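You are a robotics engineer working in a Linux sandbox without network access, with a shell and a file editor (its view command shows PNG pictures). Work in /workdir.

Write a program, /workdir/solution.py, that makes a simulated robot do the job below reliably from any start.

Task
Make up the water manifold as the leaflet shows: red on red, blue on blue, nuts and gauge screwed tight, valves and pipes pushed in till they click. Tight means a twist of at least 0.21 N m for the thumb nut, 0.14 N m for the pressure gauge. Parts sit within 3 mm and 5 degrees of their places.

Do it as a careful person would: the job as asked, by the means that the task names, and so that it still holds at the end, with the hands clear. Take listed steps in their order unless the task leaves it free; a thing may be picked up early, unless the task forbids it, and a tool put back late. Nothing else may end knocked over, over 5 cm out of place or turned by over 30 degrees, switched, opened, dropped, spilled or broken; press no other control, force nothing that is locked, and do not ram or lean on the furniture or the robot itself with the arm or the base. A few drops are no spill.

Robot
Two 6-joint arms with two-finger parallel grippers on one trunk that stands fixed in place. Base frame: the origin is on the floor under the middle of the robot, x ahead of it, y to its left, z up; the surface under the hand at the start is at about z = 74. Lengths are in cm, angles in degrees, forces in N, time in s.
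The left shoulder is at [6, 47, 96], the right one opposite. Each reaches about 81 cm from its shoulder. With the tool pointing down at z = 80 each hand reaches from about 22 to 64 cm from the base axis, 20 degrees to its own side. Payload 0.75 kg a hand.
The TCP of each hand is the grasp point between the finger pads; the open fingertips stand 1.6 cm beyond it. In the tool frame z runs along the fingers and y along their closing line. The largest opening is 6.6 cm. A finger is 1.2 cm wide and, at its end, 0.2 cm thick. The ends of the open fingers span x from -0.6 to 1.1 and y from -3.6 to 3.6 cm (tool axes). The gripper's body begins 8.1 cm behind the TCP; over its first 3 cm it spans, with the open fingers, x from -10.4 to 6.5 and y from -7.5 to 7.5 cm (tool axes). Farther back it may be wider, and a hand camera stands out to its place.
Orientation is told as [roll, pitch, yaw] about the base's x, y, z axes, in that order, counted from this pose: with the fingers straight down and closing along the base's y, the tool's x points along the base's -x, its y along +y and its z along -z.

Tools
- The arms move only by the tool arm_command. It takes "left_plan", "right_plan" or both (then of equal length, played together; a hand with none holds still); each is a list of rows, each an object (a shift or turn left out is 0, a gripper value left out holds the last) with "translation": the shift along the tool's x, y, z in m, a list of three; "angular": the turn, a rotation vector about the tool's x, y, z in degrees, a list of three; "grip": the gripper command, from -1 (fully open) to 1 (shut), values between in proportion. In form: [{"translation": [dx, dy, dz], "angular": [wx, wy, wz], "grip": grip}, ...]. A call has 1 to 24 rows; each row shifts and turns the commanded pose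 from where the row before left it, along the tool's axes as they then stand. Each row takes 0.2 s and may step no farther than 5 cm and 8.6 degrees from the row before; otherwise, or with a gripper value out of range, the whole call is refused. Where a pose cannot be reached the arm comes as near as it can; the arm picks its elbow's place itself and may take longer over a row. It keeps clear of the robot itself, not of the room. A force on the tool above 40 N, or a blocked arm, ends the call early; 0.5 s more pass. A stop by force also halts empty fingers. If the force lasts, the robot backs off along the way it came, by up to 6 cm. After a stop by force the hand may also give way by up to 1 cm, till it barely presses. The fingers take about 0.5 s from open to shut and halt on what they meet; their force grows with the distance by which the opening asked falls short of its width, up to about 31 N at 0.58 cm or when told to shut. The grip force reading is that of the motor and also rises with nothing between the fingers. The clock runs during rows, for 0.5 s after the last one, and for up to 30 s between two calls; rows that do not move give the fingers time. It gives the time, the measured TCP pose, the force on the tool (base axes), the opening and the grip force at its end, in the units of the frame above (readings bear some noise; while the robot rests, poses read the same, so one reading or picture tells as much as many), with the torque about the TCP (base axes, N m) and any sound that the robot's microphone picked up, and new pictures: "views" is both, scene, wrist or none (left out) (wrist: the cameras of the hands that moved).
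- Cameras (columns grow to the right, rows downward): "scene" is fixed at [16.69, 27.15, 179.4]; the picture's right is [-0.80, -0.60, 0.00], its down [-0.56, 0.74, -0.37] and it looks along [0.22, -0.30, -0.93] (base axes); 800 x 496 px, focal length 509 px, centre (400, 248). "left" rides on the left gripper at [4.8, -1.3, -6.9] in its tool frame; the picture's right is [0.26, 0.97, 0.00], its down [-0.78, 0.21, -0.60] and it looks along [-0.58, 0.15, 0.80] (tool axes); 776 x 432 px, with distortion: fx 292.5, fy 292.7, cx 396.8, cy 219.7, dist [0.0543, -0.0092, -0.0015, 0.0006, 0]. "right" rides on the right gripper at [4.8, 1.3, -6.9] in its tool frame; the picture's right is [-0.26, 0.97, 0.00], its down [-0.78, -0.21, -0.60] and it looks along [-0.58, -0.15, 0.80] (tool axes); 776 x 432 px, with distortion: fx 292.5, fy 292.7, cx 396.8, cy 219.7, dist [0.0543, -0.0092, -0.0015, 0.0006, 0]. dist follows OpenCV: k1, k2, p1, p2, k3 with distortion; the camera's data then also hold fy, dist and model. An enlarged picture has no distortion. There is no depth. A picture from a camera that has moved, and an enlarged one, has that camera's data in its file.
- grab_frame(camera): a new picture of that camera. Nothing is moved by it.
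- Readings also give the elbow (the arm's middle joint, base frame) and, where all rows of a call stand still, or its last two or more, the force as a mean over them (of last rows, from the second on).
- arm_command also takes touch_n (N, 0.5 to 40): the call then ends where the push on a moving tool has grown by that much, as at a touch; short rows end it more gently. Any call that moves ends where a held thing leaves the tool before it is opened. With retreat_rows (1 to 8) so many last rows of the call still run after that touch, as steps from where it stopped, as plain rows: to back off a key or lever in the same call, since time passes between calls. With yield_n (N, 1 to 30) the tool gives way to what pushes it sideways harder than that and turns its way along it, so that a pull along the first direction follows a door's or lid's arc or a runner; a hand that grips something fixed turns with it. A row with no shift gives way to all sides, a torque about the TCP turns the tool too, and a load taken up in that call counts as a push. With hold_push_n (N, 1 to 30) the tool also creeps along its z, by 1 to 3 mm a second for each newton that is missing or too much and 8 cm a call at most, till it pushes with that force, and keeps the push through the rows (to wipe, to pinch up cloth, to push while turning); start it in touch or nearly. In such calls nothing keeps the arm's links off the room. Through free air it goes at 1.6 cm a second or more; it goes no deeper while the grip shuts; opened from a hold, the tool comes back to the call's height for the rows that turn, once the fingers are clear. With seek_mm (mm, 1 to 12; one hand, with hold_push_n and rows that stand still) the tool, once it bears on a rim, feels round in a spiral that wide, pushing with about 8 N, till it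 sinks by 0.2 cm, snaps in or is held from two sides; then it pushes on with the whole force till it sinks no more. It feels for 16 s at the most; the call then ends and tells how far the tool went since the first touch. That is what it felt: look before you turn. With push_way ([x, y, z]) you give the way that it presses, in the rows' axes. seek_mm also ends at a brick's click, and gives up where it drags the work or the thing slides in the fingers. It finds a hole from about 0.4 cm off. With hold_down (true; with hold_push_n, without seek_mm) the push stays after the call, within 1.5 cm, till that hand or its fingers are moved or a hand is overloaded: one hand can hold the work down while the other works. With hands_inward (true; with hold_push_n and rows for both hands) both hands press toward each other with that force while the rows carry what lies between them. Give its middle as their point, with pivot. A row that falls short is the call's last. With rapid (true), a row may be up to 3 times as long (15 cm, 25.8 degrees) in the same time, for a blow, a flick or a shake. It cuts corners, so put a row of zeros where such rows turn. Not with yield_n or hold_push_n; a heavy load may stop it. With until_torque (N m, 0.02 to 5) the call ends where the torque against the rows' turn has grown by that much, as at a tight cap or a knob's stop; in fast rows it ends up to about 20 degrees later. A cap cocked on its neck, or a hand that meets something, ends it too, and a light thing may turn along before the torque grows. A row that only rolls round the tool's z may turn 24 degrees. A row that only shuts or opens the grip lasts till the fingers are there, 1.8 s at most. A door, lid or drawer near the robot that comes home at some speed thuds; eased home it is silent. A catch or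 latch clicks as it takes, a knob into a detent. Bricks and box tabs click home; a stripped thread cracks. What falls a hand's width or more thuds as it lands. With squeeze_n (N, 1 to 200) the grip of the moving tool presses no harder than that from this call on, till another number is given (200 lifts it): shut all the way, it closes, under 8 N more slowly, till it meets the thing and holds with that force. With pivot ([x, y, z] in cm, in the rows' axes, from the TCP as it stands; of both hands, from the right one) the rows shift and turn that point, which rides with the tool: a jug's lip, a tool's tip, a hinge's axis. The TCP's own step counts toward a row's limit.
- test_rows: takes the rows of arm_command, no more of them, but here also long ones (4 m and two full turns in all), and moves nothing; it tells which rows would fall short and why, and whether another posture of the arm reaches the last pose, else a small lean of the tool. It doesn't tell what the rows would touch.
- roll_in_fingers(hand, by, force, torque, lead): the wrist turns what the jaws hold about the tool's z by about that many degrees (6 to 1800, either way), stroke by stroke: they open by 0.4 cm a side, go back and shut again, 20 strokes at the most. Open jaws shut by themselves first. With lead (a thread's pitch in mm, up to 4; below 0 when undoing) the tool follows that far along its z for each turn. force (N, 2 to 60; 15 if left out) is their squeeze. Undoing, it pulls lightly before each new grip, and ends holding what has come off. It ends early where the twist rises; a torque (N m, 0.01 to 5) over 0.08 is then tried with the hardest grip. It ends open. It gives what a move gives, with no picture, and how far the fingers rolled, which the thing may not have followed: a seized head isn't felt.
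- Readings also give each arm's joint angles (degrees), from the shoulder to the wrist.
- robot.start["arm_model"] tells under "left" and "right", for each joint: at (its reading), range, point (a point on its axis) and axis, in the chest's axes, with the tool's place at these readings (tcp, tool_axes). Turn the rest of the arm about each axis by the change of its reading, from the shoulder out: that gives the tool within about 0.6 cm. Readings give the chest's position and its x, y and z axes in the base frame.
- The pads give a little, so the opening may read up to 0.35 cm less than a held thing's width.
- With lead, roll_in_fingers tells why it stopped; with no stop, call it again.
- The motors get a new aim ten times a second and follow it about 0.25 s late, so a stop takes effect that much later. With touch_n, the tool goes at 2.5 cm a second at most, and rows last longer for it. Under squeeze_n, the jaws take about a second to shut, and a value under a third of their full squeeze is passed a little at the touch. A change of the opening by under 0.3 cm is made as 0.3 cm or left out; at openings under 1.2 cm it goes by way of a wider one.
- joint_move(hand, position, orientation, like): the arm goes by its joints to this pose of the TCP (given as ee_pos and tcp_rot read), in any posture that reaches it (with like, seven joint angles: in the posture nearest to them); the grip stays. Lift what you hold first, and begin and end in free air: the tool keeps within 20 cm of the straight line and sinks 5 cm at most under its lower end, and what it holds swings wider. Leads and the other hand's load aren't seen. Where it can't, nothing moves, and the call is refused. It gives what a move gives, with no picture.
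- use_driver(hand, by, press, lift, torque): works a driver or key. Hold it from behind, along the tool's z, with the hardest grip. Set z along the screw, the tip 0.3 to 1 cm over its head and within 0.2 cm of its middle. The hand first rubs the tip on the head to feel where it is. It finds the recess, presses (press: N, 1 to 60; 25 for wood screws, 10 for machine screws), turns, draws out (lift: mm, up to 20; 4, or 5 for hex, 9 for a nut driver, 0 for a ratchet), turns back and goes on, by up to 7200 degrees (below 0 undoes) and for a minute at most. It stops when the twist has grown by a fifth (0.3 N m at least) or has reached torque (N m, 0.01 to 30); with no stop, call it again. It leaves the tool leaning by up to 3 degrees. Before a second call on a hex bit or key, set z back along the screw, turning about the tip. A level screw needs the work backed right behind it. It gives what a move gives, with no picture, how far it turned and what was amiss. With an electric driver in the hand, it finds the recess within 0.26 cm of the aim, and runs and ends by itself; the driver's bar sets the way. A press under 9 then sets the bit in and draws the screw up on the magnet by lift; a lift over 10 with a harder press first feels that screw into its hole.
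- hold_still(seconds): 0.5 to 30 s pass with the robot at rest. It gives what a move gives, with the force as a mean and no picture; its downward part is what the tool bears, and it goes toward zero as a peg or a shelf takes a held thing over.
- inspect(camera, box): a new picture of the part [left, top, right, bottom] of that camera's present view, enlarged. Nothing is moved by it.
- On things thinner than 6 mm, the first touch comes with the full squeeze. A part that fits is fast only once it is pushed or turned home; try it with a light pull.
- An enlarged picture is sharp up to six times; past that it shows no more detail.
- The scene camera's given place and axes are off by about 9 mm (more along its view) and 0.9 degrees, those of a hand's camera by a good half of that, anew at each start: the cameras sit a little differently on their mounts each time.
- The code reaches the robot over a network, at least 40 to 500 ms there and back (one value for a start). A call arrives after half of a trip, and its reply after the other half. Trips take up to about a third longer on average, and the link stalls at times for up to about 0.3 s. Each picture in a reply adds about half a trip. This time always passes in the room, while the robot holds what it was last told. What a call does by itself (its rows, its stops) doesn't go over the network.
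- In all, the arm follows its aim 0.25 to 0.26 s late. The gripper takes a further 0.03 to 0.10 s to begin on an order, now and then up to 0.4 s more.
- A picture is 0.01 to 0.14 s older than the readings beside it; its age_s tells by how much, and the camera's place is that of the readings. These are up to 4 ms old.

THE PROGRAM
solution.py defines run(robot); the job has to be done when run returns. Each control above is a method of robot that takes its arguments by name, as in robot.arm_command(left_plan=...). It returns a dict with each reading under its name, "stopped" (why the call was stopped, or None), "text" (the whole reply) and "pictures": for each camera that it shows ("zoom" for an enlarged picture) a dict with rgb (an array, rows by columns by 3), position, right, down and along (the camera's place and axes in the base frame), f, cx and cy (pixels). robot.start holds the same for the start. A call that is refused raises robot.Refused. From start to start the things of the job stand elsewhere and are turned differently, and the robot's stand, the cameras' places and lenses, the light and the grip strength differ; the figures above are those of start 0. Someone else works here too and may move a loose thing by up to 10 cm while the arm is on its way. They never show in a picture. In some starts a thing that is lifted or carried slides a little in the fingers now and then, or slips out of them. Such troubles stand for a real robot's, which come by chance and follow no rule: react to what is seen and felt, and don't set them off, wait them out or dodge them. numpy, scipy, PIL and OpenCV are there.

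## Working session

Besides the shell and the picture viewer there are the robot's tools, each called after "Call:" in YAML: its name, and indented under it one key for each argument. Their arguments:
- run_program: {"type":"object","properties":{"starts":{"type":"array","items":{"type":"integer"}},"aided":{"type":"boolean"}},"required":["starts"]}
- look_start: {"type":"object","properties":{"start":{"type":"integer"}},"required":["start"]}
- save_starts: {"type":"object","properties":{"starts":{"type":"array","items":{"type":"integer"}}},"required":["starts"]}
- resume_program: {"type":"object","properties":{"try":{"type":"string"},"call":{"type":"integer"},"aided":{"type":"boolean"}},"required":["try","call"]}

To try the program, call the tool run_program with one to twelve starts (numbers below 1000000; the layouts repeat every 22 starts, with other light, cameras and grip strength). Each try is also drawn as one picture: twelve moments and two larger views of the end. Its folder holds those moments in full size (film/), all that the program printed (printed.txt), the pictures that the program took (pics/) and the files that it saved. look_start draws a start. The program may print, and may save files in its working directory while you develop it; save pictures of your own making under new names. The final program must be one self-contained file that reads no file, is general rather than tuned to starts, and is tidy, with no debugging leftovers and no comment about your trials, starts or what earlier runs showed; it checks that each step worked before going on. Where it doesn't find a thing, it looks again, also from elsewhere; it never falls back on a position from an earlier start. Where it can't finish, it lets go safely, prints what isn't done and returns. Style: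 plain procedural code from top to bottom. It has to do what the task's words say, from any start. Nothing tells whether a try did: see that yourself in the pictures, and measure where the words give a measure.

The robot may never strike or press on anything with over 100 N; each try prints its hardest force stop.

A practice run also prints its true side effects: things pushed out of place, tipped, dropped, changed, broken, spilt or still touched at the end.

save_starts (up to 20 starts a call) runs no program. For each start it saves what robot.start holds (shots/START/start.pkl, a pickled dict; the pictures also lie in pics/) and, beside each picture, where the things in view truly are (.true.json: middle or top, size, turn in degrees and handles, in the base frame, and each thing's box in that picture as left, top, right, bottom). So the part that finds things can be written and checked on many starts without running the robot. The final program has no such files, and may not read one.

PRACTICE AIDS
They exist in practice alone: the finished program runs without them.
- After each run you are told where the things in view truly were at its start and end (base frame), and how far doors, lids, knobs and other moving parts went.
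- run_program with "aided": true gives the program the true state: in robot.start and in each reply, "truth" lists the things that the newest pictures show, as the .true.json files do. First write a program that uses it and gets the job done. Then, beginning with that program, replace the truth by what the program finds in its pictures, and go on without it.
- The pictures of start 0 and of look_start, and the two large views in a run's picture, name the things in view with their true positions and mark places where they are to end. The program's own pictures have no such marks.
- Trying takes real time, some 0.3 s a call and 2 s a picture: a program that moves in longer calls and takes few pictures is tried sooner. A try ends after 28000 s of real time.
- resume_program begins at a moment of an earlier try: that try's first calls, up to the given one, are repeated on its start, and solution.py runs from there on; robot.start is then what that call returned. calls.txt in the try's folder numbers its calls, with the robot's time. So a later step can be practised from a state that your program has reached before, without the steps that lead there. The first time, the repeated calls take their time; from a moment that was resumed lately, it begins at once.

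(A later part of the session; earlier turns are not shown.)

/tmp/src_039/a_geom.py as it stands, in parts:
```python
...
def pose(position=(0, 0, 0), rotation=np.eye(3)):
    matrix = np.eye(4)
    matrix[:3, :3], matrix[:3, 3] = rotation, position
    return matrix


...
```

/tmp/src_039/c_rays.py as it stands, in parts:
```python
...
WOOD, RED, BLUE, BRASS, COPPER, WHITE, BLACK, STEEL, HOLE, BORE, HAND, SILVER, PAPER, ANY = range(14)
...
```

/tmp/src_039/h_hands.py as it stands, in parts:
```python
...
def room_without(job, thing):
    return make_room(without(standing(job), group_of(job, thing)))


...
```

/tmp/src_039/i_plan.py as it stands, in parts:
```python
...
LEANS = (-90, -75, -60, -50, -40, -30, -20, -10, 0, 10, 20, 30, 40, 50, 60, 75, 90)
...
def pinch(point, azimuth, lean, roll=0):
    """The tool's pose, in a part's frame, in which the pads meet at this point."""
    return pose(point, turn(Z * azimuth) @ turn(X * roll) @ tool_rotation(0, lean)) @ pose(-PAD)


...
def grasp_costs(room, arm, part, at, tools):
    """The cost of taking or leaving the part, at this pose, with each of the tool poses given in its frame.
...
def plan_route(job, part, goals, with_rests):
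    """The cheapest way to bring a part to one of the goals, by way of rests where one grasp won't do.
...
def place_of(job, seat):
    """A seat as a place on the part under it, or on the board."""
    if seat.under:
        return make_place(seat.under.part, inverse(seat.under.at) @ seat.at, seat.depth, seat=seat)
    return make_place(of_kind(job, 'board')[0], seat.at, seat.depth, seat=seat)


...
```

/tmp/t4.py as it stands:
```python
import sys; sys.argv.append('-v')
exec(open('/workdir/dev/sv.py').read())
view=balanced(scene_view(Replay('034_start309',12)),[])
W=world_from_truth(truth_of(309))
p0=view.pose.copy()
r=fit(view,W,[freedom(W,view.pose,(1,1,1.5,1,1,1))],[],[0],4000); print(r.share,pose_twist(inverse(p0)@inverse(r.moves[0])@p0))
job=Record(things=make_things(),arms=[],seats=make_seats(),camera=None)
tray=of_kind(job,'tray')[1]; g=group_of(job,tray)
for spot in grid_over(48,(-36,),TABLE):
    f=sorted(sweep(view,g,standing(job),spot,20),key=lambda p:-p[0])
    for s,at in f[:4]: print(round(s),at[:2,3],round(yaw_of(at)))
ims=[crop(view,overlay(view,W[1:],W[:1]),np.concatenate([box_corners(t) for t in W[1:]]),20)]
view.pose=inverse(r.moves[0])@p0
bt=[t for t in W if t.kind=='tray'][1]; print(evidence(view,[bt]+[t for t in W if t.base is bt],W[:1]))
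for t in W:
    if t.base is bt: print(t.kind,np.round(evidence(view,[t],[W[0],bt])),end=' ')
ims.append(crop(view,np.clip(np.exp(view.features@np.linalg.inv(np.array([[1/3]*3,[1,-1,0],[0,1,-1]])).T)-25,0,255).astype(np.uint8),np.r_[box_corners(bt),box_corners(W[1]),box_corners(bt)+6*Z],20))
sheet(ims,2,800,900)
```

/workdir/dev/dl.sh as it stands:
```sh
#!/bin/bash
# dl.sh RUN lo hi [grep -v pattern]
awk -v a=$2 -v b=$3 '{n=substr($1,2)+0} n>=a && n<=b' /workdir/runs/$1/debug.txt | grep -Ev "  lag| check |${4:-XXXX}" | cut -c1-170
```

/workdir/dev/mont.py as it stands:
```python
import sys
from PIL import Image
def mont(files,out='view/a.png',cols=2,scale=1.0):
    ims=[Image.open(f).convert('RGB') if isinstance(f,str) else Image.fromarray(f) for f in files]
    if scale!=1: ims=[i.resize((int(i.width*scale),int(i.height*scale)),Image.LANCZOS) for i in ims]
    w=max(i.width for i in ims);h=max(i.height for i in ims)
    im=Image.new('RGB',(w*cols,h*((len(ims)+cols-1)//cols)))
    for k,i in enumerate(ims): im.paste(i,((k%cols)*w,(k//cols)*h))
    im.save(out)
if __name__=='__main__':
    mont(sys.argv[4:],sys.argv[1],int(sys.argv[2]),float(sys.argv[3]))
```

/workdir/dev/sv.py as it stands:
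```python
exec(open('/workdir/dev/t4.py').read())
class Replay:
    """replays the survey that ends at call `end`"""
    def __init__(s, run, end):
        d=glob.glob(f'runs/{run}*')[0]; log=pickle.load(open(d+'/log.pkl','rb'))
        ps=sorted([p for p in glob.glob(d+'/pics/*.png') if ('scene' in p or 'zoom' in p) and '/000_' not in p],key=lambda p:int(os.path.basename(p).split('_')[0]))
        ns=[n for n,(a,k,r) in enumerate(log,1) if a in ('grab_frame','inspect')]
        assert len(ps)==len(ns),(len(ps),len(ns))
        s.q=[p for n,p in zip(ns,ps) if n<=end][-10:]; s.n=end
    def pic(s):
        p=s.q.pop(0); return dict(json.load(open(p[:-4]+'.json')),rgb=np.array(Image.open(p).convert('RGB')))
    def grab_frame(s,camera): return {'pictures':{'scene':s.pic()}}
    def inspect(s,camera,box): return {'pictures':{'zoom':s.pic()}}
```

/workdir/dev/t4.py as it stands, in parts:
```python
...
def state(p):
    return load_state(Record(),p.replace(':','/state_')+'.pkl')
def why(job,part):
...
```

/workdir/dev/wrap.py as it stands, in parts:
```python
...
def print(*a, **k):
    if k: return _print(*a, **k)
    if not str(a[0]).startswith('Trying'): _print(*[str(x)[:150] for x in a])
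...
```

Call:
run_program:
  starts: [309,221,233,470,484,661,666,667,671,672,675,679]

```text
start 309: the program ran to its end; ended at 3153 s after 1601 calls; force stops 8, the hardest at 44 N; side effects: none; picture: runs/039_start309/film.png
truly, at the start (base frame, cm): manifold backboard middle [43.9, 8.6, 78.3], turned 0.0 degrees; hot header middle [47.8, 46.5, 79.4], turned -1.0 degrees; clamp bar middle [54.7, 34.9, 77.0], turned -1.0 degrees; cold header middle [47.2, -34.0, 79.4], turned 0.0 degrees; clamp bar middle [54.2, -22.5, 77.0], turned 0.0 degrees; shutoff valve middle [34.3, 29.6, 78.2], turned -91.0 degrees; branch pipe middle [35.0, 36.6, 79.3], turned -91.0 degrees; shutoff valve middle [50.2, 24.2, 75.2], turned 75.0 degrees; branch pipe middle [41.5, 36.5, 79.3], turned -91.0 degrees; shutoff valve middle [34.9, 24.2, 75.1], turned 95.0 degrees; branch pipe middle [48.0, 36.5, 79.3], turned -91.0 degrees; thumb nut middle [61.0, 37.3, 77.2], turned -91.0 degrees; shutoff valve middle [41.3, -10.1, 75.1], turned 73.0 degrees; branch pipe middle [34.5, -24.0, 79.3], turned -90.0 degrees; shutoff valve middle [30.7, -11.8, 75.2], turned -100.0 degrees; branch pipe middle [41.0, -24.0, 79.3], turned -90.0 degrees
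truly, at the end (base frame, cm): manifold backboard middle [40.0, 6.5, 78.3], turned 41.0 degrees; hot header middle [44.2, 2.8, 79.0], turned 41.0 degrees; clamp bar middle [49.7, 14.9, 80.8], turned -139.0 degrees; cold header middle [37.0, 11.1, 79.0], turned 41.0 degrees; clamp bar middle [30.4, -1.9, 80.8], turned 41.0 degrees; shutoff valve middle [50.6, 7.6, 83.8], turned 39.0 degrees; branch pipe middle [41.5, 0.5, 90.5], turned 117.0 degrees; shutoff valve middle [46.3, 3.8, 83.8], turned 39.0 degrees; branch pipe middle [45.9, 4.3, 90.5], turned 146.0 degrees; shutoff valve middle [41.9, 0.0, 83.8], turned 39.0 degrees; branch pipe middle [50.3, 8.1, 90.5], turned 113.0 degrees; thumb nut middle [49.7, 15.0, 82.2], turned -62.0 degrees; shutoff valve middle [34.7, 8.4, 83.8], turned 41.0 degrees; branch pipe middle [34.3, 8.9, 90.5], turned 40.0 degrees; shutoff valve middle [39.0, 12.1, 83.8], turned 39.0 degrees; branch pipe middle [38.7, 12.6, 90.5], turned 41.0 degrees
The manifold is made up.
cpu 675 8 setbacks: #48 the fingers did not get round the red valve; #107 the fingers did not get round the blue valve; #400 the board gets no nearer to its place; #952 the red valve is not home; #1039 the handle of the red valve is not seen

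start 221: the program ran to its end; ended at 1829 s after 731 calls; force stops 0; side effects: none; picture: runs/039_start221/film.png
truly, at the start (base frame, cm): manifold backboard middle [43.9, 8.6, 78.3], turned 0.0 degrees; hot header middle [47.8, 46.5, 79.4], turned -1.0 degrees; clamp bar middle [54.7, 34.9, 77.0], turned -1.0 degrees; cold header middle [47.2, -34.0, 79.4], turned 0.0 degrees; clamp bar middle [54.2, -22.5, 77.0], turned 0.0 degrees; shutoff valve middle [34.3, 29.6, 78.2], turned -91.0 degrees; branch pipe middle [35.0, 36.6, 79.3], turned -91.0 degrees; shutoff valve middle [50.2, 24.2, 75.2], turned 75.0 degrees; branch pipe middle [41.5, 36.5, 79.3], turned -91.0 degrees; shutoff valve middle [34.9, 24.2, 75.1], turned 95.0 degrees; branch pipe middle [48.0, 36.5, 79.3], turned -91.0 degrees; thumb nut middle [61.0, 37.3, 77.2], turned -91.0 degrees; shutoff valve middle [41.3, -10.1, 75.1], turned 73.0 degrees; branch pipe middle [34.5, -24.0, 79.3], turned -90.0 degrees; branch pipe middle [41.0, -24.0, 79.3], turned -90.0 degrees; shutoff valve middle [52.1, -8.6, 75.1], turned 60.0 degrees
truly, at the end (base frame, cm): manifold backboard middle [40.8, 6.2, 78.3], turned 68.0 degrees; hot header middle [54.8, 25.5, 78.2], turned 32.0 degrees; clamp bar middle [54.7, 34.9, 77.0], turned -1.0 degrees; cold header middle [35.6, 8.4, 81.3], turned 68.0 degrees; clamp bar middle [54.1, -22.6, 77.0], turned 0.0 degrees; shutoff valve middle [34.4, 29.6, 78.2], turned -91.0 degrees; branch pipe middle [35.0, 36.6, 79.3], turned -91.0 degrees; shutoff valve middle [47.6, 29.9, 78.2], turned -136.0 degrees; branch pipe middle [41.5, 36.5, 79.3], turned -91.0 degrees; shutoff valve middle [40.9, 29.5, 78.2], turned -87.0 degrees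; branch pipe middle [48.0, 36.5, 79.3], turned -91.0 degrees; thumb nut middle [57.4, 41.7, 77.8], turned 170.0 degrees; shutoff valve middle [41.5, -17.1, 78.2], turned 93.0 degrees; branch pipe middle [34.4, -24.2, 79.3], turned -90.0 degrees; shutoff valve middle [34.9, -16.8, 78.2], turned 137.0 degrees; branch pipe middle [40.9, -24.2, 79.3], turned -90.0 degrees
Not done: red header, blue header, bar, bar, nut, nut, gauge, red valve, red valve, red valve, blue valve, blue valve, blue valve, red pipe, red pipe,
cpu 650 9 setbacks: #377 the red header slipped out of the fingers; #394 no way to carry the red header was found; #410 no way to carry the red header was found; #441 the blue header slipped out of the fingers; #519 the blue header did not go in

start 233: the program ran to its end; ended at 1949 s after 1097 calls; force stops 0; side effects: none; picture: runs/039_start233/film.png
truly, at the start (base frame, cm): manifold backboard middle [51.5, -5.2, 78.3], turned 8.0 degrees; hot header middle [50.4, 43.2, 79.4], turned -1.0 degrees; clamp bar middle [57.2, 31.6, 77.0], turned -1.0 degrees; cold header middle [52.7, -40.7, 79.4], turned 1.0 degrees; clamp bar middle [59.4, -29.0, 77.0], turned 1.0 degrees; shutoff valve middle [39.2, 19.5, 75.1], turned 68.0 degrees; branch pipe middle [37.5, 33.5, 79.3], turned -91.0 degrees; shutoff valve middle [49.7, 18.9, 77.8], turned 130.0 degrees; branch pipe middle [44.0, 33.3, 79.3], turned -91.0 degrees; shutoff valve middle [49.8, 26.2, 78.2], turned -91.0 degrees; branch pipe middle [50.5, 33.2, 79.3], turned -91.0 degrees; thumb nut middle [63.5, 34.0, 77.2], turned -91.0 degrees; shutoff valve middle [39.0, -24.0, 78.2], turned -89.0 degrees; branch pipe middle [39.8, -31.0, 79.3], turned -89.0 degrees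; shutoff valve middle [45.5, -23.8, 78.2], turned -89.0 degrees; branch pipe middle [46.3, -30.8, 79.3], turned -89.0 degrees
truly, at the end (base frame, cm): manifold backboard middle [38.9, -0.8, 78.3], turned -79.0 degrees; hot header middle [33.7, -2.6, 79.0], turned -79.0 degrees; clamp bar middle [36.5, 11.7, 80.8], turned -78.0 degrees; cold header middle [44.5, -0.4, 79.0], turned -79.0 degrees; clamp bar middle [41.5, -13.4, 80.8], turned 102.0 degrees; shutoff valve middle [32.5, 0.7, 83.8], turned -77.0 degrees; branch pipe middle [34.2, -4.9, 90.5], turned 90.0 degrees; shutoff valve middle [34.7, -10.6, 83.8], turned -80.0 degrees; branch pipe middle [33.1, 0.8, 90.5], turned -165.0 degrees; shutoff valve middle [33.6, -4.9, 83.8], turned -81.0 degrees; branch pipe middle [35.3, -10.4, 90.5], turned -63.0 degrees; thumb nut middle [36.4, 11.8, 82.2], turned -170.0 degrees; shutoff valve middle [45.5, -8.3, 83.8], turned -79.0 degrees; branch pipe middle [43.8, 3.2, 90.5], turned 164.0 degrees; shutoff valve middle [43.2, 3.1, 83.8], turned -80.0 degrees; branch pipe middle [44.9, -2.5, 90.5], turned -125.0 degrees
The manifold is made up.
cpu 272 1 setbacks: #836 the red valve is not home

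start 470: the program ran to its end; ended at 2070 s after 929 calls; force stops 0; side effects: none; picture: runs/039_start470/film.png
truly, at the start (base frame, cm): manifold backboard middle [43.2, 6.5, 78.3], turned 90.0 degrees; hot header middle [47.1, 47.5, 79.4], turned 4.0 degrees; clamp bar middle [54.9, 36.6, 77.0], turned 4.0 degrees; cold header middle [47.5, -35.0, 79.4], turned 6.0 degrees; clamp bar middle [53.1, -22.8, 77.0], turned 6.0 degrees; shutoff valve middle [35.0, 29.7, 78.2], turned -86.0 degrees; branch pipe middle [35.1, 36.7, 79.3], turned -86.0 degrees; shutoff valve middle [41.5, 30.1, 78.2], turned -86.0 degrees; branch pipe middle [41.6, 37.1, 79.3], turned -86.0 degrees; shutoff valve middle [48.0, 30.6, 78.2], turned -86.0 degrees; branch pipe middle [48.1, 37.6, 79.3], turned -86.0 degrees; thumb nut middle [61.0, 39.5, 77.2], turned -86.0 degrees; shutoff valve middle [32.4, -19.6, 78.2], turned -84.0 degrees; branch pipe middle [33.7, -26.5, 79.3], turned -84.0 degrees; shutoff valve middle [38.8, -18.9, 78.2], turned -84.0 degrees; branch pipe middle [40.2, -25.8, 79.3], turned -84.0 degrees
truly, at the end (base frame, cm): manifold backboard middle [38.3, 5.2, 78.3], turned 109.0 degrees; hot header middle [43.2, 7.6, 79.0], turned 109.0 degrees; clamp bar middle [34.1, 17.2, 80.8], turned -71.0 degrees; cold header middle [32.9, 4.1, 79.0], turned 109.0 degrees; clamp bar middle [42.5, -6.9, 80.8], turned 109.0 degrees; shutoff valve middle [45.0, 4.4, 83.8], turned 110.0 degrees; branch pipe middle [42.5, 9.6, 90.5], turned 6.0 degrees; shutoff valve middle [41.2, 15.3, 83.8], turned 110.0 degrees; branch pipe middle [40.6, 15.1, 90.5], turned -161.0 degrees; shutoff valve middle [43.1, 9.9, 83.8], turned 111.0 degrees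; branch pipe middle [44.4, 4.2, 90.5], turned 124.0 degrees; thumb nut middle [34.0, 17.2, 82.2], turned -30.0 degrees; shutoff valve middle [30.8, 11.8, 83.8], turned 108.0 degrees; branch pipe middle [30.3, 11.7, 90.5], turned -177.0 degrees; shutoff valve middle [32.7, 6.3, 83.8], turned 110.0 degrees; branch pipe middle [34.0, 0.6, 90.5], turned 128.0 degrees
The manifold is made up.
cpu 216 0 setbacks:

start 484: the program ran to its end; ended at 1795 s after 968 calls; force stops 0; side effects: none; picture: runs/039_start484/film.png
truly, at the start (base frame, cm): manifold backboard middle [40.3, -0.4, 78.3], turned -89.0 degrees; hot header middle [46.8, 38.2, 79.4], turned 1.0 degrees; clamp bar middle [54.1, 26.9, 77.0], turned 1.0 degrees; cold header middle [45.3, -44.5, 79.4], turned -3.0 degrees; clamp bar middle [52.8, -33.3, 77.0], turned -3.0 degrees; shutoff valve middle [34.0, 20.9, 78.2], turned -89.0 degrees; branch pipe middle [34.4, 27.9, 79.3], turned -89.0 degrees; shutoff valve middle [40.5, 21.1, 78.2], turned -89.0 degrees; branch pipe middle [40.9, 28.1, 79.3], turned -89.0 degrees; shutoff valve middle [47.0, 21.2, 78.2], turned -89.0 degrees; branch pipe middle [47.4, 28.2, 79.3], turned -89.0 degrees; thumb nut middle [60.4, 29.6, 77.2], turned -89.0 degrees; shutoff valve middle [32.8, -26.9, 78.2], turned -93.0 degrees; branch pipe middle [33.1, -33.9, 79.3], turned -93.0 degrees; shutoff valve middle [39.3, -27.2, 78.2], turned -93.0 degrees; branch pipe middle [39.6, -34.2, 79.3], turned -93.0 degrees
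truly, at the end (base frame, cm): manifold backboard middle [36.8, -3.2, 78.3], turned -91.0 degrees; hot header middle [31.3, -3.8, 79.0], turned -91.0 degrees; clamp bar middle [37.1, 9.5, 80.8], turned 89.0 degrees; cold header middle [42.3, -3.9, 79.0], turned -91.0 degrees; clamp bar middle [36.6, -15.9, 80.8], turned -91.0 degrees; shutoff valve middle [30.6, -11.8, 83.8], turned -94.0 degrees; branch pipe middle [31.4, -0.2, 90.5], turned 2.0 degrees; shutoff valve middle [30.7, -6.0, 83.8], turned -92.0 degrees; branch pipe middle [31.3, -6.0, 90.5], turned -177.0 degrees; shutoff valve middle [30.8, -0.2, 83.8], turned -89.0 degrees; branch pipe middle [31.3, -11.9, 90.5], turned -21.0 degrees; thumb nut middle [37.1, 9.6, 82.2], turned -31.0 degrees; shutoff valve middle [41.6, -11.9, 83.8], turned -91.0 degrees; branch pipe middle [42.4, -0.4, 90.5], turned 41.0 degrees; shutoff valve middle [41.7, -6.1, 83.8], turned -92.0 degrees; branch pipe middle [42.3, -6.1, 90.5], turned 162.0 degrees
The manifold is made up.
cpu 242 2 setbacks: #549 the red valve slipped out of the fingers; #687 the red valve slipped out of the fingers

start 661: the program ran to its end; ended at 3043 s after 1558 calls; force stops 1, the hardest at 40 N; side effects: none; picture: runs/039_start661/film.png
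truly, at the start (base frame, cm): manifold backboard middle [43.9, 8.6, 78.3], turned 0.0 degrees; hot header middle [47.8, 46.5, 79.4], turned -1.0 degrees; clamp bar middle [54.7, 34.9, 77.0], turned -1.0 degrees; cold header middle [47.2, -34.0, 79.4], turned 0.0 degrees; clamp bar middle [54.2, -22.5, 77.0], turned 0.0 degrees; shutoff valve middle [34.3, 29.6, 78.2], turned -91.0 degrees; branch pipe middle [35.0, 36.6, 79.3], turned -91.0 degrees; shutoff valve middle [50.2, 24.2, 75.2], turned 75.0 degrees; branch pipe middle [41.5, 36.5, 79.3], turned -91.0 degrees; shutoff valve middle [34.9, 24.2, 75.1], turned 95.0 degrees; branch pipe middle [48.0, 36.5, 79.3], turned -91.0 degrees; thumb nut middle [61.0, 37.3, 77.2], turned -91.0 degrees; shutoff valve middle [41.3, -10.1, 75.1], turned 73.0 degrees; branch pipe middle [34.5, -24.0, 79.3], turned -90.0 degrees; shutoff valve middle [30.7, -11.8, 75.2], turned -100.0 degrees; branch pipe middle [41.0, -24.0, 79.3], turned -90.0 degrees
truly, at the end (base frame, cm): manifold backboard middle [39.9, 5.6, 78.3], turned 43.0 degrees; hot header middle [44.1, 2.1, 79.0], turned 43.0 degrees; clamp bar middle [49.3, 14.4, 80.8], turned -137.0 degrees; cold header middle [36.7, 10.1, 79.0], turned 43.0 degrees; clamp bar middle [30.6, -3.1, 80.8], turned 43.0 degrees; shutoff valve middle [46.2, 3.2, 83.8], turned 47.0 degrees; branch pipe middle [41.5, -0.4, 90.5], turned 121.0 degrees; shutoff valve middle [41.9, -0.8, 83.8], turned 43.0 degrees; branch pipe middle [45.8, 3.6, 90.5], turned 157.0 degrees; shutoff valve middle [50.3, 7.1, 83.8], turned 39.0 degrees; branch pipe middle [50.0, 7.5, 90.5], turned -49.0 degrees; thumb nut middle [49.2, 14.4, 82.2], turned 92.0 degrees; shutoff valve middle [38.6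, 11.1, 83.8], turned 41.0 degrees; branch pipe middle [34.1, 7.6, 90.5], turned 29.0 degrees; shutoff valve middle [42.9, 15.1, 83.8], turned 44.0 degrees; branch pipe middle [38.2, 11.6, 90.5], turned 42.0 degrees
The manifold is made up.
cpu 545 6 setbacks: #241 the blue valve slipped out of the fingers; #892 the red valve slipped out of the fingers; #980 the red valve is not home; #1009 the fingers missed the red valve; #1043 the red valve is not home

start 666: the program ran to its end; ended at 2613 s after 1291 calls; force stops 0; side effects: none; picture: runs/039_start666/film.png
truly, at the start (base frame, cm): manifold backboard middle [50.0, 8.2, 78.3], turned -163.0 degrees; hot header middle [52.3, 52.9, 79.4], turned 0.0 degrees; clamp bar middle [59.4, 41.4, 77.0], turned 0.0 degrees; cold header middle [50.8, -30.9, 79.4], turned -1.0 degrees; clamp bar middle [58.0, -19.6, 77.0], turned -1.0 degrees; shutoff valve middle [56.7, 28.0, 75.1], turned -91.0 degrees; branch pipe middle [39.7, 42.8, 79.3], turned -90.0 degrees; shutoff valve middle [40.7, 28.6, 75.1], turned 122.0 degrees; branch pipe middle [46.2, 42.9, 79.3], turned -90.0 degrees; shutoff valve middle [52.1, 35.9, 78.2], turned -90.0 degrees; branch pipe middle [52.7, 42.9, 79.3], turned -90.0 degrees; thumb nut middle [65.7, 44.0, 77.2], turned -90.0 degrees; shutoff valve middle [37.9, -13.6, 78.2], turned -91.0 degrees; branch pipe middle [38.3, -20.6, 79.3], turned -91.0 degrees; shutoff valve middle [44.4, -13.8, 78.2], turned -91.0 degrees; branch pipe middle [44.8, -20.8, 79.3], turned -91.0 degrees
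truly, at the end (base frame, cm): manifold backboard middle [39.4, 8.2, 78.3], turned -101.0 degrees; hot header middle [33.9, 8.5, 79.0], turned -101.0 degrees; clamp bar middle [41.8, 20.8, 80.8], turned -100.0 degrees; cold header middle [44.7, 6.6, 79.0], turned -101.0 degrees; clamp bar middle [37.1, -4.3, 80.8], turned -100.0 degrees; shutoff valve middle [31.8, 0.8, 83.8], turned -100.0 degrees; branch pipe middle [32.3, 0.7, 90.5], turned -10.0 degrees; shutoff valve middle [32.9, 6.4, 83.8], turned -100.0 degrees; branch pipe middle [33.5, 6.3, 90.5], turned 170.0 degrees; shutoff valve middle [34.0, 12.1, 83.8], turned -100.0 degrees; branch pipe middle [34.7, 12.1, 90.5], turned 171.0 degrees; thumb nut middle [41.8, 20.8, 82.2], turned 13.0 degrees; shutoff valve middle [44.7, 10.2, 83.8], turned -101.0 degrees; branch pipe middle [44.3, 4.4, 90.5], turned -40.0 degrees; shutoff valve middle [43.7, 4.5, 83.8], turned -102.0 degrees; branch pipe middle [43.2, -1.3, 90.5], turned -56.0 degrees
The manifold is made up.
cpu 388 3 setbacks: #114 the red valve slipped out of the fingers; #218 the board is not where it was; #749 the gauge slipped out of the fingers

start 667: the program ran to its end; ended at 2019 s after 1056 calls; force stops 0; side effects: none; picture: runs/039_start667/film.png
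truly, at the start (base frame, cm): manifold backboard middle [47.7, -1.4, 78.3], turned -91.0 degrees; hot header middle [47.7, 43.8, 79.4], turned 5.0 degrees; clamp bar middle [55.6, 33.0, 77.0], turned 5.0 degrees; cold header middle [45.1, -40.6, 79.4], turned 0.0 degrees; clamp bar middle [52.0, -29.0, 77.0], turned 0.0 degrees; shutoff valve middle [35.9, 25.8, 78.2], turned -85.0 degrees; branch pipe middle [35.9, 32.8, 79.3], turned -85.0 degrees; shutoff valve middle [42.3, 26.3, 78.2], turned -85.0 degrees; branch pipe middle [42.4, 33.4, 79.3], turned -85.0 degrees; shutoff valve middle [48.8, 26.9, 78.2], turned -85.0 degrees; branch pipe middle [48.8, 33.9, 79.3], turned -85.0 degrees; thumb nut middle [61.7, 36.0, 77.2], turned -85.0 degrees; shutoff valve middle [31.7, -23.7, 78.2], turned -90.0 degrees; branch pipe middle [32.3, -30.7, 79.3], turned -90.0 degrees; shutoff valve middle [38.2, -23.6, 78.2], turned -90.0 degrees; branch pipe middle [38.8, -30.6, 79.3], turned -90.0 degrees
truly, at the end (base frame, cm): manifold backboard middle [37.1, 0.7, 78.3], turned -96.0 degrees; hot header middle [31.6, 0.5, 79.0], turned -96.0 degrees; clamp bar middle [38.5, 13.3, 80.8], turned 85.0 degrees; cold header middle [42.6, -0.6, 79.0], turned -96.0 degrees; clamp bar middle [35.8, -12.0, 80.8], turned -95.0 degrees; shutoff valve middle [31.4, 4.1, 83.8], turned -96.0 degrees; branch pipe middle [30.8, -7.5, 90.5], turned 86.0 degrees; shutoff valve middle [30.8, -1.7, 83.8], turned -95.0 degrees; branch pipe middle [31.5, -1.8, 90.5], turned -153.0 degrees; shutoff valve middle [30.2, -7.4, 83.8], turned -96.0 degrees; branch pipe middle [32.0, 4.0, 90.5], turned 176.0 degrees; thumb nut middle [38.4, 13.4, 82.2], turned -46.0 degrees; shutoff valve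 middle [41.2, -8.5, 83.8], turned -97.0 degrees; branch pipe middle [41.8, -8.5, 90.5], turned 174.0 degrees; shutoff valve middle [41.8, -2.7, 83.8], turned -96.0 degrees; branch pipe middle [42.3, -2.8, 90.5], turned -126.0 degrees
The manifold is made up.
cpu 320 2 setbacks: #48 the blue valve slipped out of the fingers; #759 the red valve slipped out of the fingers

start 671: the program ran to its end; ended at 1790 s after 986 calls; force stops 0; side effects: none; picture: runs/039_start671/film.png
truly, at the start (base frame, cm): manifold backboard middle [49.6, -4.4, 78.3], turned -93.0 degrees; hot header middle [47.7, 37.1, 79.4], turned -4.0 degrees; clamp bar middle [53.9, 25.1, 77.0], turned -4.0 degrees; cold header middle [47.2, -44.0, 79.4], turned 0.0 degrees; clamp bar middle [54.2, -32.5, 77.0], turned 0.0 degrees; shutoff valve middle [32.5, 14.5, 75.1], turned 98.0 degrees; branch pipe middle [34.3, 28.0, 79.3], turned -94.0 degrees; shutoff valve middle [39.8, 20.6, 78.2], turned -94.0 degrees; branch pipe middle [40.8, 27.5, 79.3], turned -94.0 degrees; shutoff valve middle [46.2, 20.1, 78.2], turned -94.0 degrees; branch pipe middle [47.3, 27.1, 79.3], turned -94.0 degrees; thumb nut middle [60.4, 27.2, 77.2], turned -94.0 degrees; shutoff valve middle [33.9, -27.0, 78.2], turned -90.0 degrees; branch pipe middle [34.5, -34.0, 79.3], turned -90.0 degrees; shutoff valve middle [40.4, -27.0, 78.2], turned -90.0 degrees; branch pipe middle [41.0, -34.0, 79.3], turned -90.0 degrees
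truly, at the end (base frame, cm): manifold backboard middle [37.0, -1.2, 78.3], turned -95.0 degrees; hot header middle [31.4, -1.5, 79.0], turned -95.0 degrees; clamp bar middle [38.2, 11.5, 80.8], turned -95.0 degrees; cold header middle [42.4, -2.4, 79.0], turned -95.0 degrees; clamp bar middle [35.9, -13.9, 80.8], turned -95.0 degrees; shutoff valve middle [30.1, -9.3, 83.8], turned -97.0 degrees; branch pipe middle [30.6, -9.3, 90.5], turned 116.0 degrees; shutoff valve middle [31.1, 2.2, 83.8], turned -94.0 degrees; branch pipe middle [31.7, 2.1, 90.5], turned -19.0 degrees; shutoff valve middle [30.6, -3.6, 83.8], turned -97.0 degrees; branch pipe middle [31.2, -3.7, 90.5], turned 163.0 degrees; thumb nut middle [38.2, 11.5, 82.2], turned -46.0 degrees; shutoff valve middle [41.1, -10.3, 83.8], turned -96.0 degrees; branch pipe middle [42.1, -4.7, 90.5], turned 65.0 degrees; shutoff valve middle [41.6, -4.5, 83.8], turned -96.0 degrees; branch pipe middle [41.7, -10.4, 90.5], turned 176.0 degrees
The manifold is made up.
cpu 244 0 setbacks:

start 672: the program ran to its end; ended at 2460 s after 1155 calls; force stops 1, the hardest at 40 N; side effects: none; picture: runs/039_start672/film.png
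truly, at the start (base frame, cm): manifold backboard middle [50.8, -0.6, 78.3], turned -5.0 degrees; hot header middle [51.6, 49.0, 79.4], turned 7.0 degrees; clamp bar middle [59.9, 38.4, 77.0], turned 7.0 degrees; cold header middle [49.9, -35.4, 79.4], turned -5.0 degrees; clamp bar middle [57.9, -24.5, 77.0], turned -5.0 degrees; shutoff valve middle [40.4, 30.5, 78.2], turned -83.0 degrees; branch pipe middle [40.2, 37.5, 79.3], turned -83.0 degrees; shutoff valve middle [46.9, 31.3, 78.2], turned -83.0 degrees; branch pipe middle [46.6, 38.3, 79.3], turned -83.0 degrees; shutoff valve middle [59.5, 22.4, 75.1], turned -90.0 degrees; branch pipe middle [53.1, 39.1, 79.3], turned -83.0 degrees; thumb nut middle [65.9, 41.6, 77.2], turned -83.0 degrees; shutoff valve middle [38.2, -17.2, 78.2], turned -95.0 degrees; branch pipe middle [38.2, -24.3, 79.3], turned -95.0 degrees; shutoff valve middle [44.7, -17.8, 78.2], turned -95.0 degrees; branch pipe middle [44.7, -24.8, 79.3], turned -95.0 degrees
truly, at the end (base frame, cm): manifold backboard middle [39.5, 4.2, 78.3], turned -98.0 degrees; hot header middle [34.0, 4.2, 79.0], turned -98.0 degrees; clamp bar middle [41.3, 16.9, 80.8], turned 83.0 degrees; cold header middle [44.9, 2.8, 79.0], turned -98.0 degrees; clamp bar middle [37.9, -8.4, 80.8], turned -97.0 degrees; shutoff valve middle [33.1, 2.0, 83.8], turned -96.0 degrees; branch pipe middle [33.0, -3.8, 90.5], turned 98.0 degrees; shutoff valve middle [32.4, -3.7, 83.8], turned -97.0 degrees; branch pipe middle [33.7, 2.0, 90.5], turned -7.0 degrees; shutoff valve middle [34.0, 7.7, 83.8], turned -96.0 degrees; branch pipe middle [34.7, 7.5, 90.5], turned 174.0 degrees; thumb nut middle [41.2, 16.9, 82.2], turned -2.0 degrees; shutoff valve middle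 [44.8, 6.5, 83.8], turned -99.0 degrees; branch pipe middle [43.9, -5.1, 90.5], turned -9.0 degrees; shutoff valve middle [43.3, -5.0, 83.8], turned -97.0 degrees; branch pipe middle [45.4, 6.4, 90.5], turned 158.0 degrees
The manifold is made up.
cpu 279 1 setbacks: #724 the handle of the blue valve is not seen

start 675: the program ran to its end; ended at 2201 s after 1151 calls; force stops 0; side effects: none; picture: runs/039_start675/film.png
truly, at the start (base frame, cm): manifold backboard middle [51.3, 9.8, 78.3], turned 85.0 degrees; hot header middle [51.3, 50.4, 79.4], turned -3.0 degrees; clamp bar middle [57.8, 38.6, 77.0], turned -3.0 degrees; cold header middle [52.2, -29.0, 79.4], turned 0.0 degrees; clamp bar middle [59.2, -17.5, 77.0], turned 0.0 degrees; shutoff valve middle [37.2, 34.0, 78.2], turned -93.0 degrees; branch pipe middle [38.2, 41.0, 79.3], turned -93.0 degrees; shutoff valve middle [43.7, 33.7, 78.2], turned -93.0 degrees; branch pipe middle [44.7, 40.7, 79.3], turned -93.0 degrees; shutoff valve middle [50.2, 33.4, 78.2], turned -93.0 degrees; branch pipe middle [51.1, 40.4, 79.3], turned -93.0 degrees; thumb nut middle [64.2, 40.8, 77.2], turned -93.0 degrees; shutoff valve middle [36.0, -7.6, 77.8], turned -64.0 degrees; branch pipe middle [39.5, -19.0, 79.3], turned -90.0 degrees; shutoff valve middle [45.4, -12.0, 78.2], turned -90.0 degrees; branch pipe middle [46.0, -19.0, 79.3], turned -90.0 degrees
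truly, at the end (base frame, cm): manifold backboard middle [39.2, 10.1, 78.3], turned 89.0 degrees; hot header middle [44.7, 10.7, 79.0], turned 89.0 degrees; clamp bar middle [39.5, 22.9, 80.8], turned -92.0 degrees; cold header middle [33.7, 11.0, 79.0], turned 89.0 degrees; clamp bar middle [39.0, -2.6, 80.8], turned -91.0 degrees; shutoff valve middle [45.4, 18.7, 83.8], turned 90.0 degrees; branch pipe middle [44.6, 7.1, 90.5], turned 13.0 degrees; shutoff valve middle [45.3, 12.9, 83.8], turned 90.0 degrees; branch pipe middle [44.8, 18.7, 90.5], turned -1.0 degrees; shutoff valve middle [45.2, 7.1, 83.8], turned 89.0 degrees; branch pipe middle [44.7, 12.9, 90.5], turned 15.0 degrees; thumb nut middle [39.4, 22.9, 82.2], turned -27.0 degrees; shutoff valve middle [34.4, 13.1, 83.8], turned 85.0 degrees; branch pipe middle [33.8, 12.9, 90.5], turned -49.0 degrees; shutoff valve middle [34.3, 7.4, 83.8], turned 88.0 degrees; branch pipe middle [34.0, 18.8, 90.5], turned -164.0 degrees
The manifold is made up.
cpu 318 2 setbacks: #120 the board gets no nearer to its place; #850 the handle of the blue valve is not seen

start 679: the program ran to its end; ended at 2814 s after 1378 calls; force stops 0; side effects: none; picture: runs/039_start679/film.png
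truly, at the start (base frame, cm): manifold backboard middle [55.4, -0.4, 78.3], turned -175.0 degrees; hot header middle [55.8, 48.4, 79.4], turned 7.0 degrees; clamp bar middle [64.2, 37.8, 77.0], turned 7.0 degrees; cold header middle [54.8, -33.6, 79.4], turned -1.0 degrees; clamp bar middle [62.0, -22.2, 77.0], turned -1.0 degrees; shutoff valve middle [45.3, 24.4, 77.8], turned -53.0 degrees; branch pipe middle [44.4, 36.9, 79.3], turned -83.0 degrees; shutoff valve middle [51.2, 30.7, 78.2], turned -83.0 degrees; branch pipe middle [50.9, 37.7, 79.3], turned -83.0 degrees; shutoff valve middle [66.3, 24.1, 75.1], turned 91.0 degrees; branch pipe middle [57.3, 38.5, 79.3], turned -83.0 degrees; thumb nut middle [70.1, 41.1, 77.2], turned -83.0 degrees; shutoff valve middle [41.7, -16.5, 78.2], turned -91.0 degrees; branch pipe middle [42.2, -23.5, 79.3], turned -91.0 degrees; shutoff valve middle [48.2, -16.5, 78.2], turned -91.0 degrees; branch pipe middle [48.7, -23.5, 79.3], turned -91.0 degrees
truly, at the end (base frame, cm): manifold backboard middle [43.9, 5.3, 78.3], turned 88.0 degrees; hot header middle [49.4, 5.9, 79.0], turned 88.0 degrees; clamp bar middle [44.3, 18.1, 80.8], turned 88.0 degrees; cold header middle [38.4, 6.3, 79.0], turned 88.0 degrees; clamp bar middle [43.4, -7.4, 80.8], turned -92.0 degrees; shutoff valve middle [49.9, 2.3, 83.8], turned 90.0 degrees; branch pipe middle [49.3, 2.3, 90.5], turned -45.0 degrees; shutoff valve middle [50.1, 8.1, 83.8], turned 89.0 degrees; branch pipe middle [49.5, 8.1, 90.5], turned -47.0 degrees; shutoff valve middle [50.3, 13.9, 83.8], turned 89.0 degrees; branch pipe middle [49.7, 13.9, 90.5], turned -63.0 degrees; thumb nut middle [44.3, 18.1, 82.2], turned -171.0 degrees; shutoff valve middle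 [38.9, 2.6, 83.8], turned 87.0 degrees; branch pipe middle [38.7, 8.6, 90.5], turned -65.0 degrees; shutoff valve middle [39.2, 8.5, 83.8], turned 87.0 degrees; branch pipe middle [38.3, 2.7, 90.5], turned -33.0 degrees
The manifold is made up.
cpu 396 5 setbacks: #71 the red valve slipped out of the fingers; #355 the bar slipped out of the fingers; #415 the bar is not where it was; #827 the red valve is not home; #1110 the blue valve is not home
```

```bash
cd /workdir; grep "==" runs/039_start221/debug.txt | cut -c1-150 | sed -n '/^#3[3-9][0-9]/,$p' | head -70; ls runs/039_start221/state* | sed 's/.*state_//' | sort -n | tr '\n' ' '; ls runs/039_start221/pics | grep scene.png | sort -n | tr '\n' ' '
```

```text
#348 736s == slide? [40.4   6.14] 68.76 here 100.52 None
#363 750s == survey; lost []
#363 750s == route red header left 0.59 [46.6  45.92 76.4 ] lean 14.11
#377 778s == arm_command stopped: stopped in row 14 (left hand): the held thing left the tool; the commanded pose is now the measured one heard: None
#377 778s == SETBACK the red header slipped out of the fingers
#392 789s == survey; lost ['nut']
#394 815s == SETBACK no way to carry the red header was found
#408 833s == survey; lost ['nut']
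#410 844s == SETBACK no way to carry the red header was found
#424 862s == survey; lost ['nut']
#424 862s == route blue header right 5.88 [ 45.82 -34.56  76.4 ] lean 22.27
#436 890s == arm_command stopped: stopped in row 4 (right hand): the held thing left the tool; the commanded pose is now the measured one heard: None
#441 895s == SETBACK the blue header slipped out of the fingers
#456 907s == survey; lost ['nut']
#456 907s == route blue header right 12.60 [ 45.6  -34.14  76.4 ] lean 20.00
#519 1041s == SETBACK the blue header did not go in
#534 1056s == survey; lost ['nut', 'blue header']
#537 1067s == route blue header left 0.92 [33.27  5.48 76.05] lean 10.00
#574 1127s == SETBACK the board is not where it was
#589 1141s == survey; lost ['nut', 'blue header']
#599 1218s == route blue header left 0.89 [35.21  7.32 76.13] lean 0.00
#606 1248s == SETBACK the blue header is not where it was
#621 1261s == survey; lost ['nut', 'blue header']
#667 1533s == SETBACK no way to carry the red header was found
#681 1559s == survey; lost ['nut', 'blue header']
#727 1803s == SETBACK no way to carry the red header was found
32.pkl 55.pkl 84.pkl 114.pkl 144.pkl 190.pkl 219.pkl 244.pkl 277.pkl 302.pkl 363.pkl 392.pkl 408.pkl 424.pkl 456.pkl 537.pkl 599.pkl 664.pkl 724.pkl 000_scene.png 004_scene.png 394_scene.png 423_scene.png 440_scene.png 456_scene.png 488_scene.png 568_scene.png 624_scene.png 657_scene.png 721_scene.png 
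```

View /workdir/runs/039_start221/film.png

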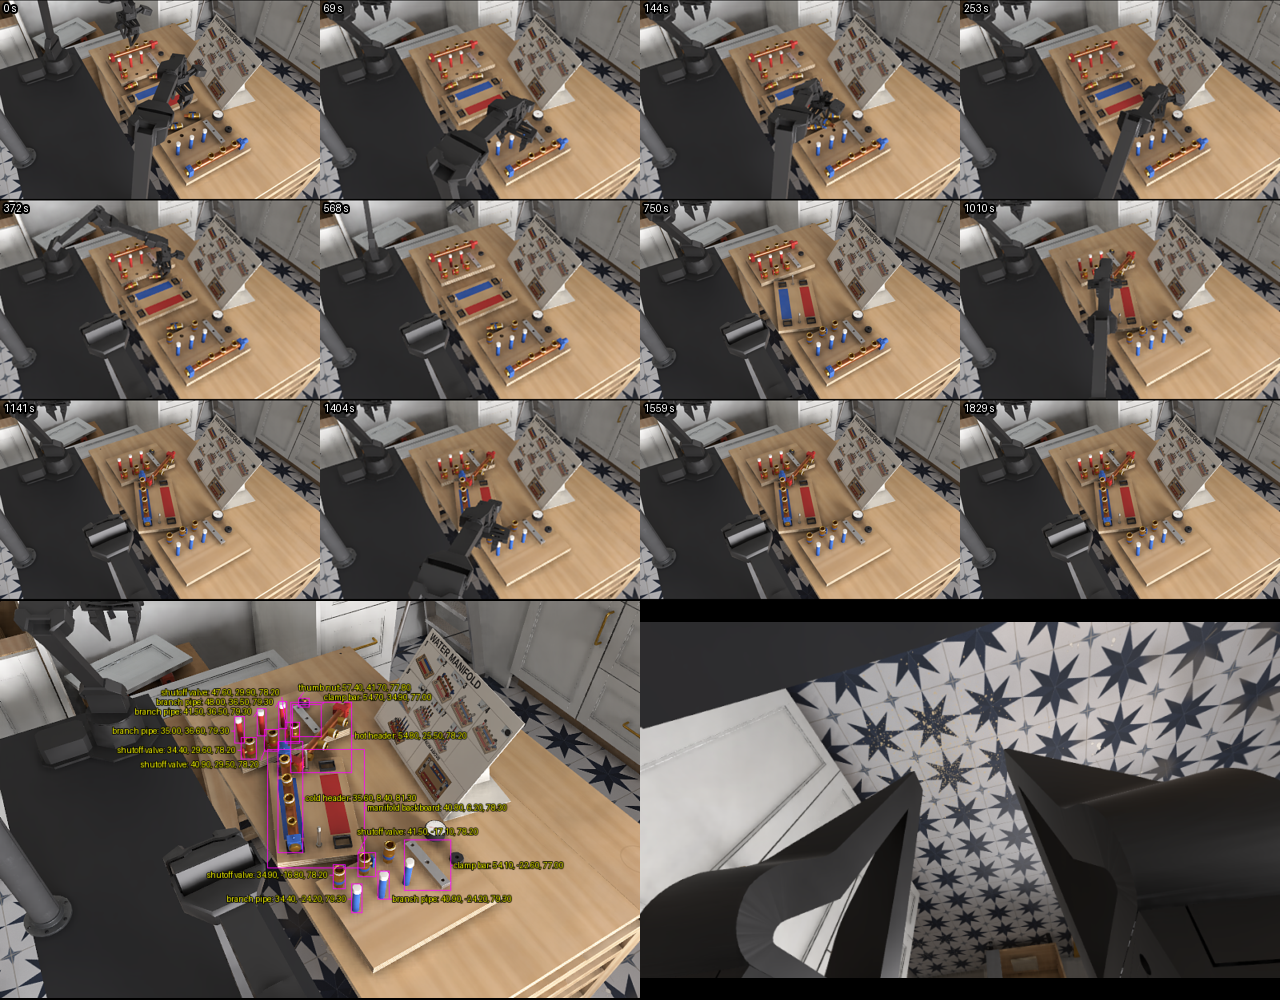

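```bash
cd /workdir && bash dev/dl.sh 039_start221 392 411 'lag|settle|check' | cut -c1-150; python3 - <<'EOF'
exec(open('/workdir/dev/t4.py').read())
job=state('039_start221:408')
h=[t for t in job.things if t.kind=='header' and t.colour==RED][0]
print(h.pose.round(2)); why(job,h)
seat=job.seats[0]
r=plan_route(job,h,[place_of(job,seat)],True); print(r.cost,len(r.places),r.left[:10])
room=room_without(job,h)
arm=job.arms[0]
for x in (-5.8,0.3,5.8):
  for az in (0,180):
    for roll in range(-120,121,15):
        holds=np.array([pinch((x,0,2.6),az,lean,roll) for lean in LEANS[3:-3]])
        c=grasp_costs(room,arm,h,h.pose,holds)
        if np.isfinite(c).any(): print(x,az,roll,c.min().round(1),end=' | ')
EOF
python3 dev/mont.py view/a.png 2 1 runs/039_start221/v0394.jpg runs/039_start221/v0410.jpg runs/039_start221/pics/423_scene.png runs/039_start221/$(ls runs/039_start221 | grep -E '^v04[789]' | head -1)
```

```text
#392 789s scene fit 0.87
#392 789s trial red header True None 135.63 134.88 0.82 [52.17 27.18 78.33] [-0.02  1.   -0.09]
#392 789s trial nut False None 12.33 14.17 0.43 [41.24 77.21 75.51] [0. 1. 0.]
#392 789s trial nut False None 12.21 14.17 0.41 [41.21 77.19 75.51] [0. 1. 0.]
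#392 789s trial nut False None 10.96 12.67 0.38 [41.89 76.71 75.51] [0. 1. 0.]
#392 789s trial nut False None 9.34 12.26 0.42 [41.89 76.55 75.51] [0. 1. 0.]
#392 789s trial nut False None 2.36 10.92 0.38 [57.48 42.09 77.95] [ 0.  0. -1.]
#392 789s trial nut False None 12.33 14.17 0.43 [41.24 77.21 75.51] [0. 1. 0.]
#392 789s trial nut False None 12.21 14.17 0.41 [41.21 77.19 75.51] [0. 1. 0.]
#392 789s trial nut False None 10.96 12.67 0.38 [41.89 76.71 75.51] [0. 1. 0.]
#392 789s trial nut False None 9.34 12.26 0.42 [41.89 76.55 75.51] [0. 1. 0.]
#392 789s trial nut False None 2.36 10.92 0.38 [57.48 42.09 77.95] [ 0.  0. -1.]
#392 789s == survey; lost ['nut']
#394 815s look 1001 0.87 [-0.01 -0.09 -0.03 -0.08 -0.01  0.08]
#394 815s trial red header True None 49.33 52.28 0.82 [52.2  26.99 78.21] [-0.04  1.   -0.08]
#394 815s == SETBACK no way to carry the red header was found
#408 833s scene fit 0.88
#408 833s == survey; lost ['nut']
#410 844s look 1009 0.87 [ 0.02 -0.2  -0.03 -0.11 -0.06 -0.18]
#410 844s trial red header True None 45.45 51.16 0.83 [52.16 26.94 78.8 ] [-0.03  0.99 -0.16]
#410 844s == SETBACK no way to carry the red header was found
[[ 0.85  0.07  0.52 52.21]
 [ 0.53 -0.05 -0.85 26.97]
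 [-0.04  1.   -0.08 78.21]
 [ 0.    0.    0.    1.  ]]
red header [52.21 26.97 78.21] axis [ 0.52 -0.85 -0.08] y [ 0.07 -0.05  1.  ]
  left dist 53.2 az -25 axis az -58 n 180 reachable 0 clear 5 both 0 best left of clear -5.5
  right dist 86.6 az 56 axis az -58 n 180 reachable 0 clear 5 both 0 best left of clear -22.9
inf 25 [ 0.   17.39 17.4  62.38 39.87 19.19 52.54 17.39 26.89 17.41]
-5.8 0 -105 1.8 | -5.8 0 -90 0.4 | -5.8 0 -75 0.6 | -5.8 0 -60 30.7 | -5.8 180 60 11.7 | -5.8 180 75 0.6 | -5.8 180 90 0.3 | -5.8 180 105 1.2 | 0.3 0 -105 45.0 | 0.3 0 -90 25.0 | 0.3 0 -75 5.0 | 0.3 180 75 4.9 | 0.3 180 90 25.1 | 5.8 0 -105 45.0 | 5.8 0 -90 1.4 | 5.8 180 90 1.1 | 5.8 180 105 45.0 | 
```

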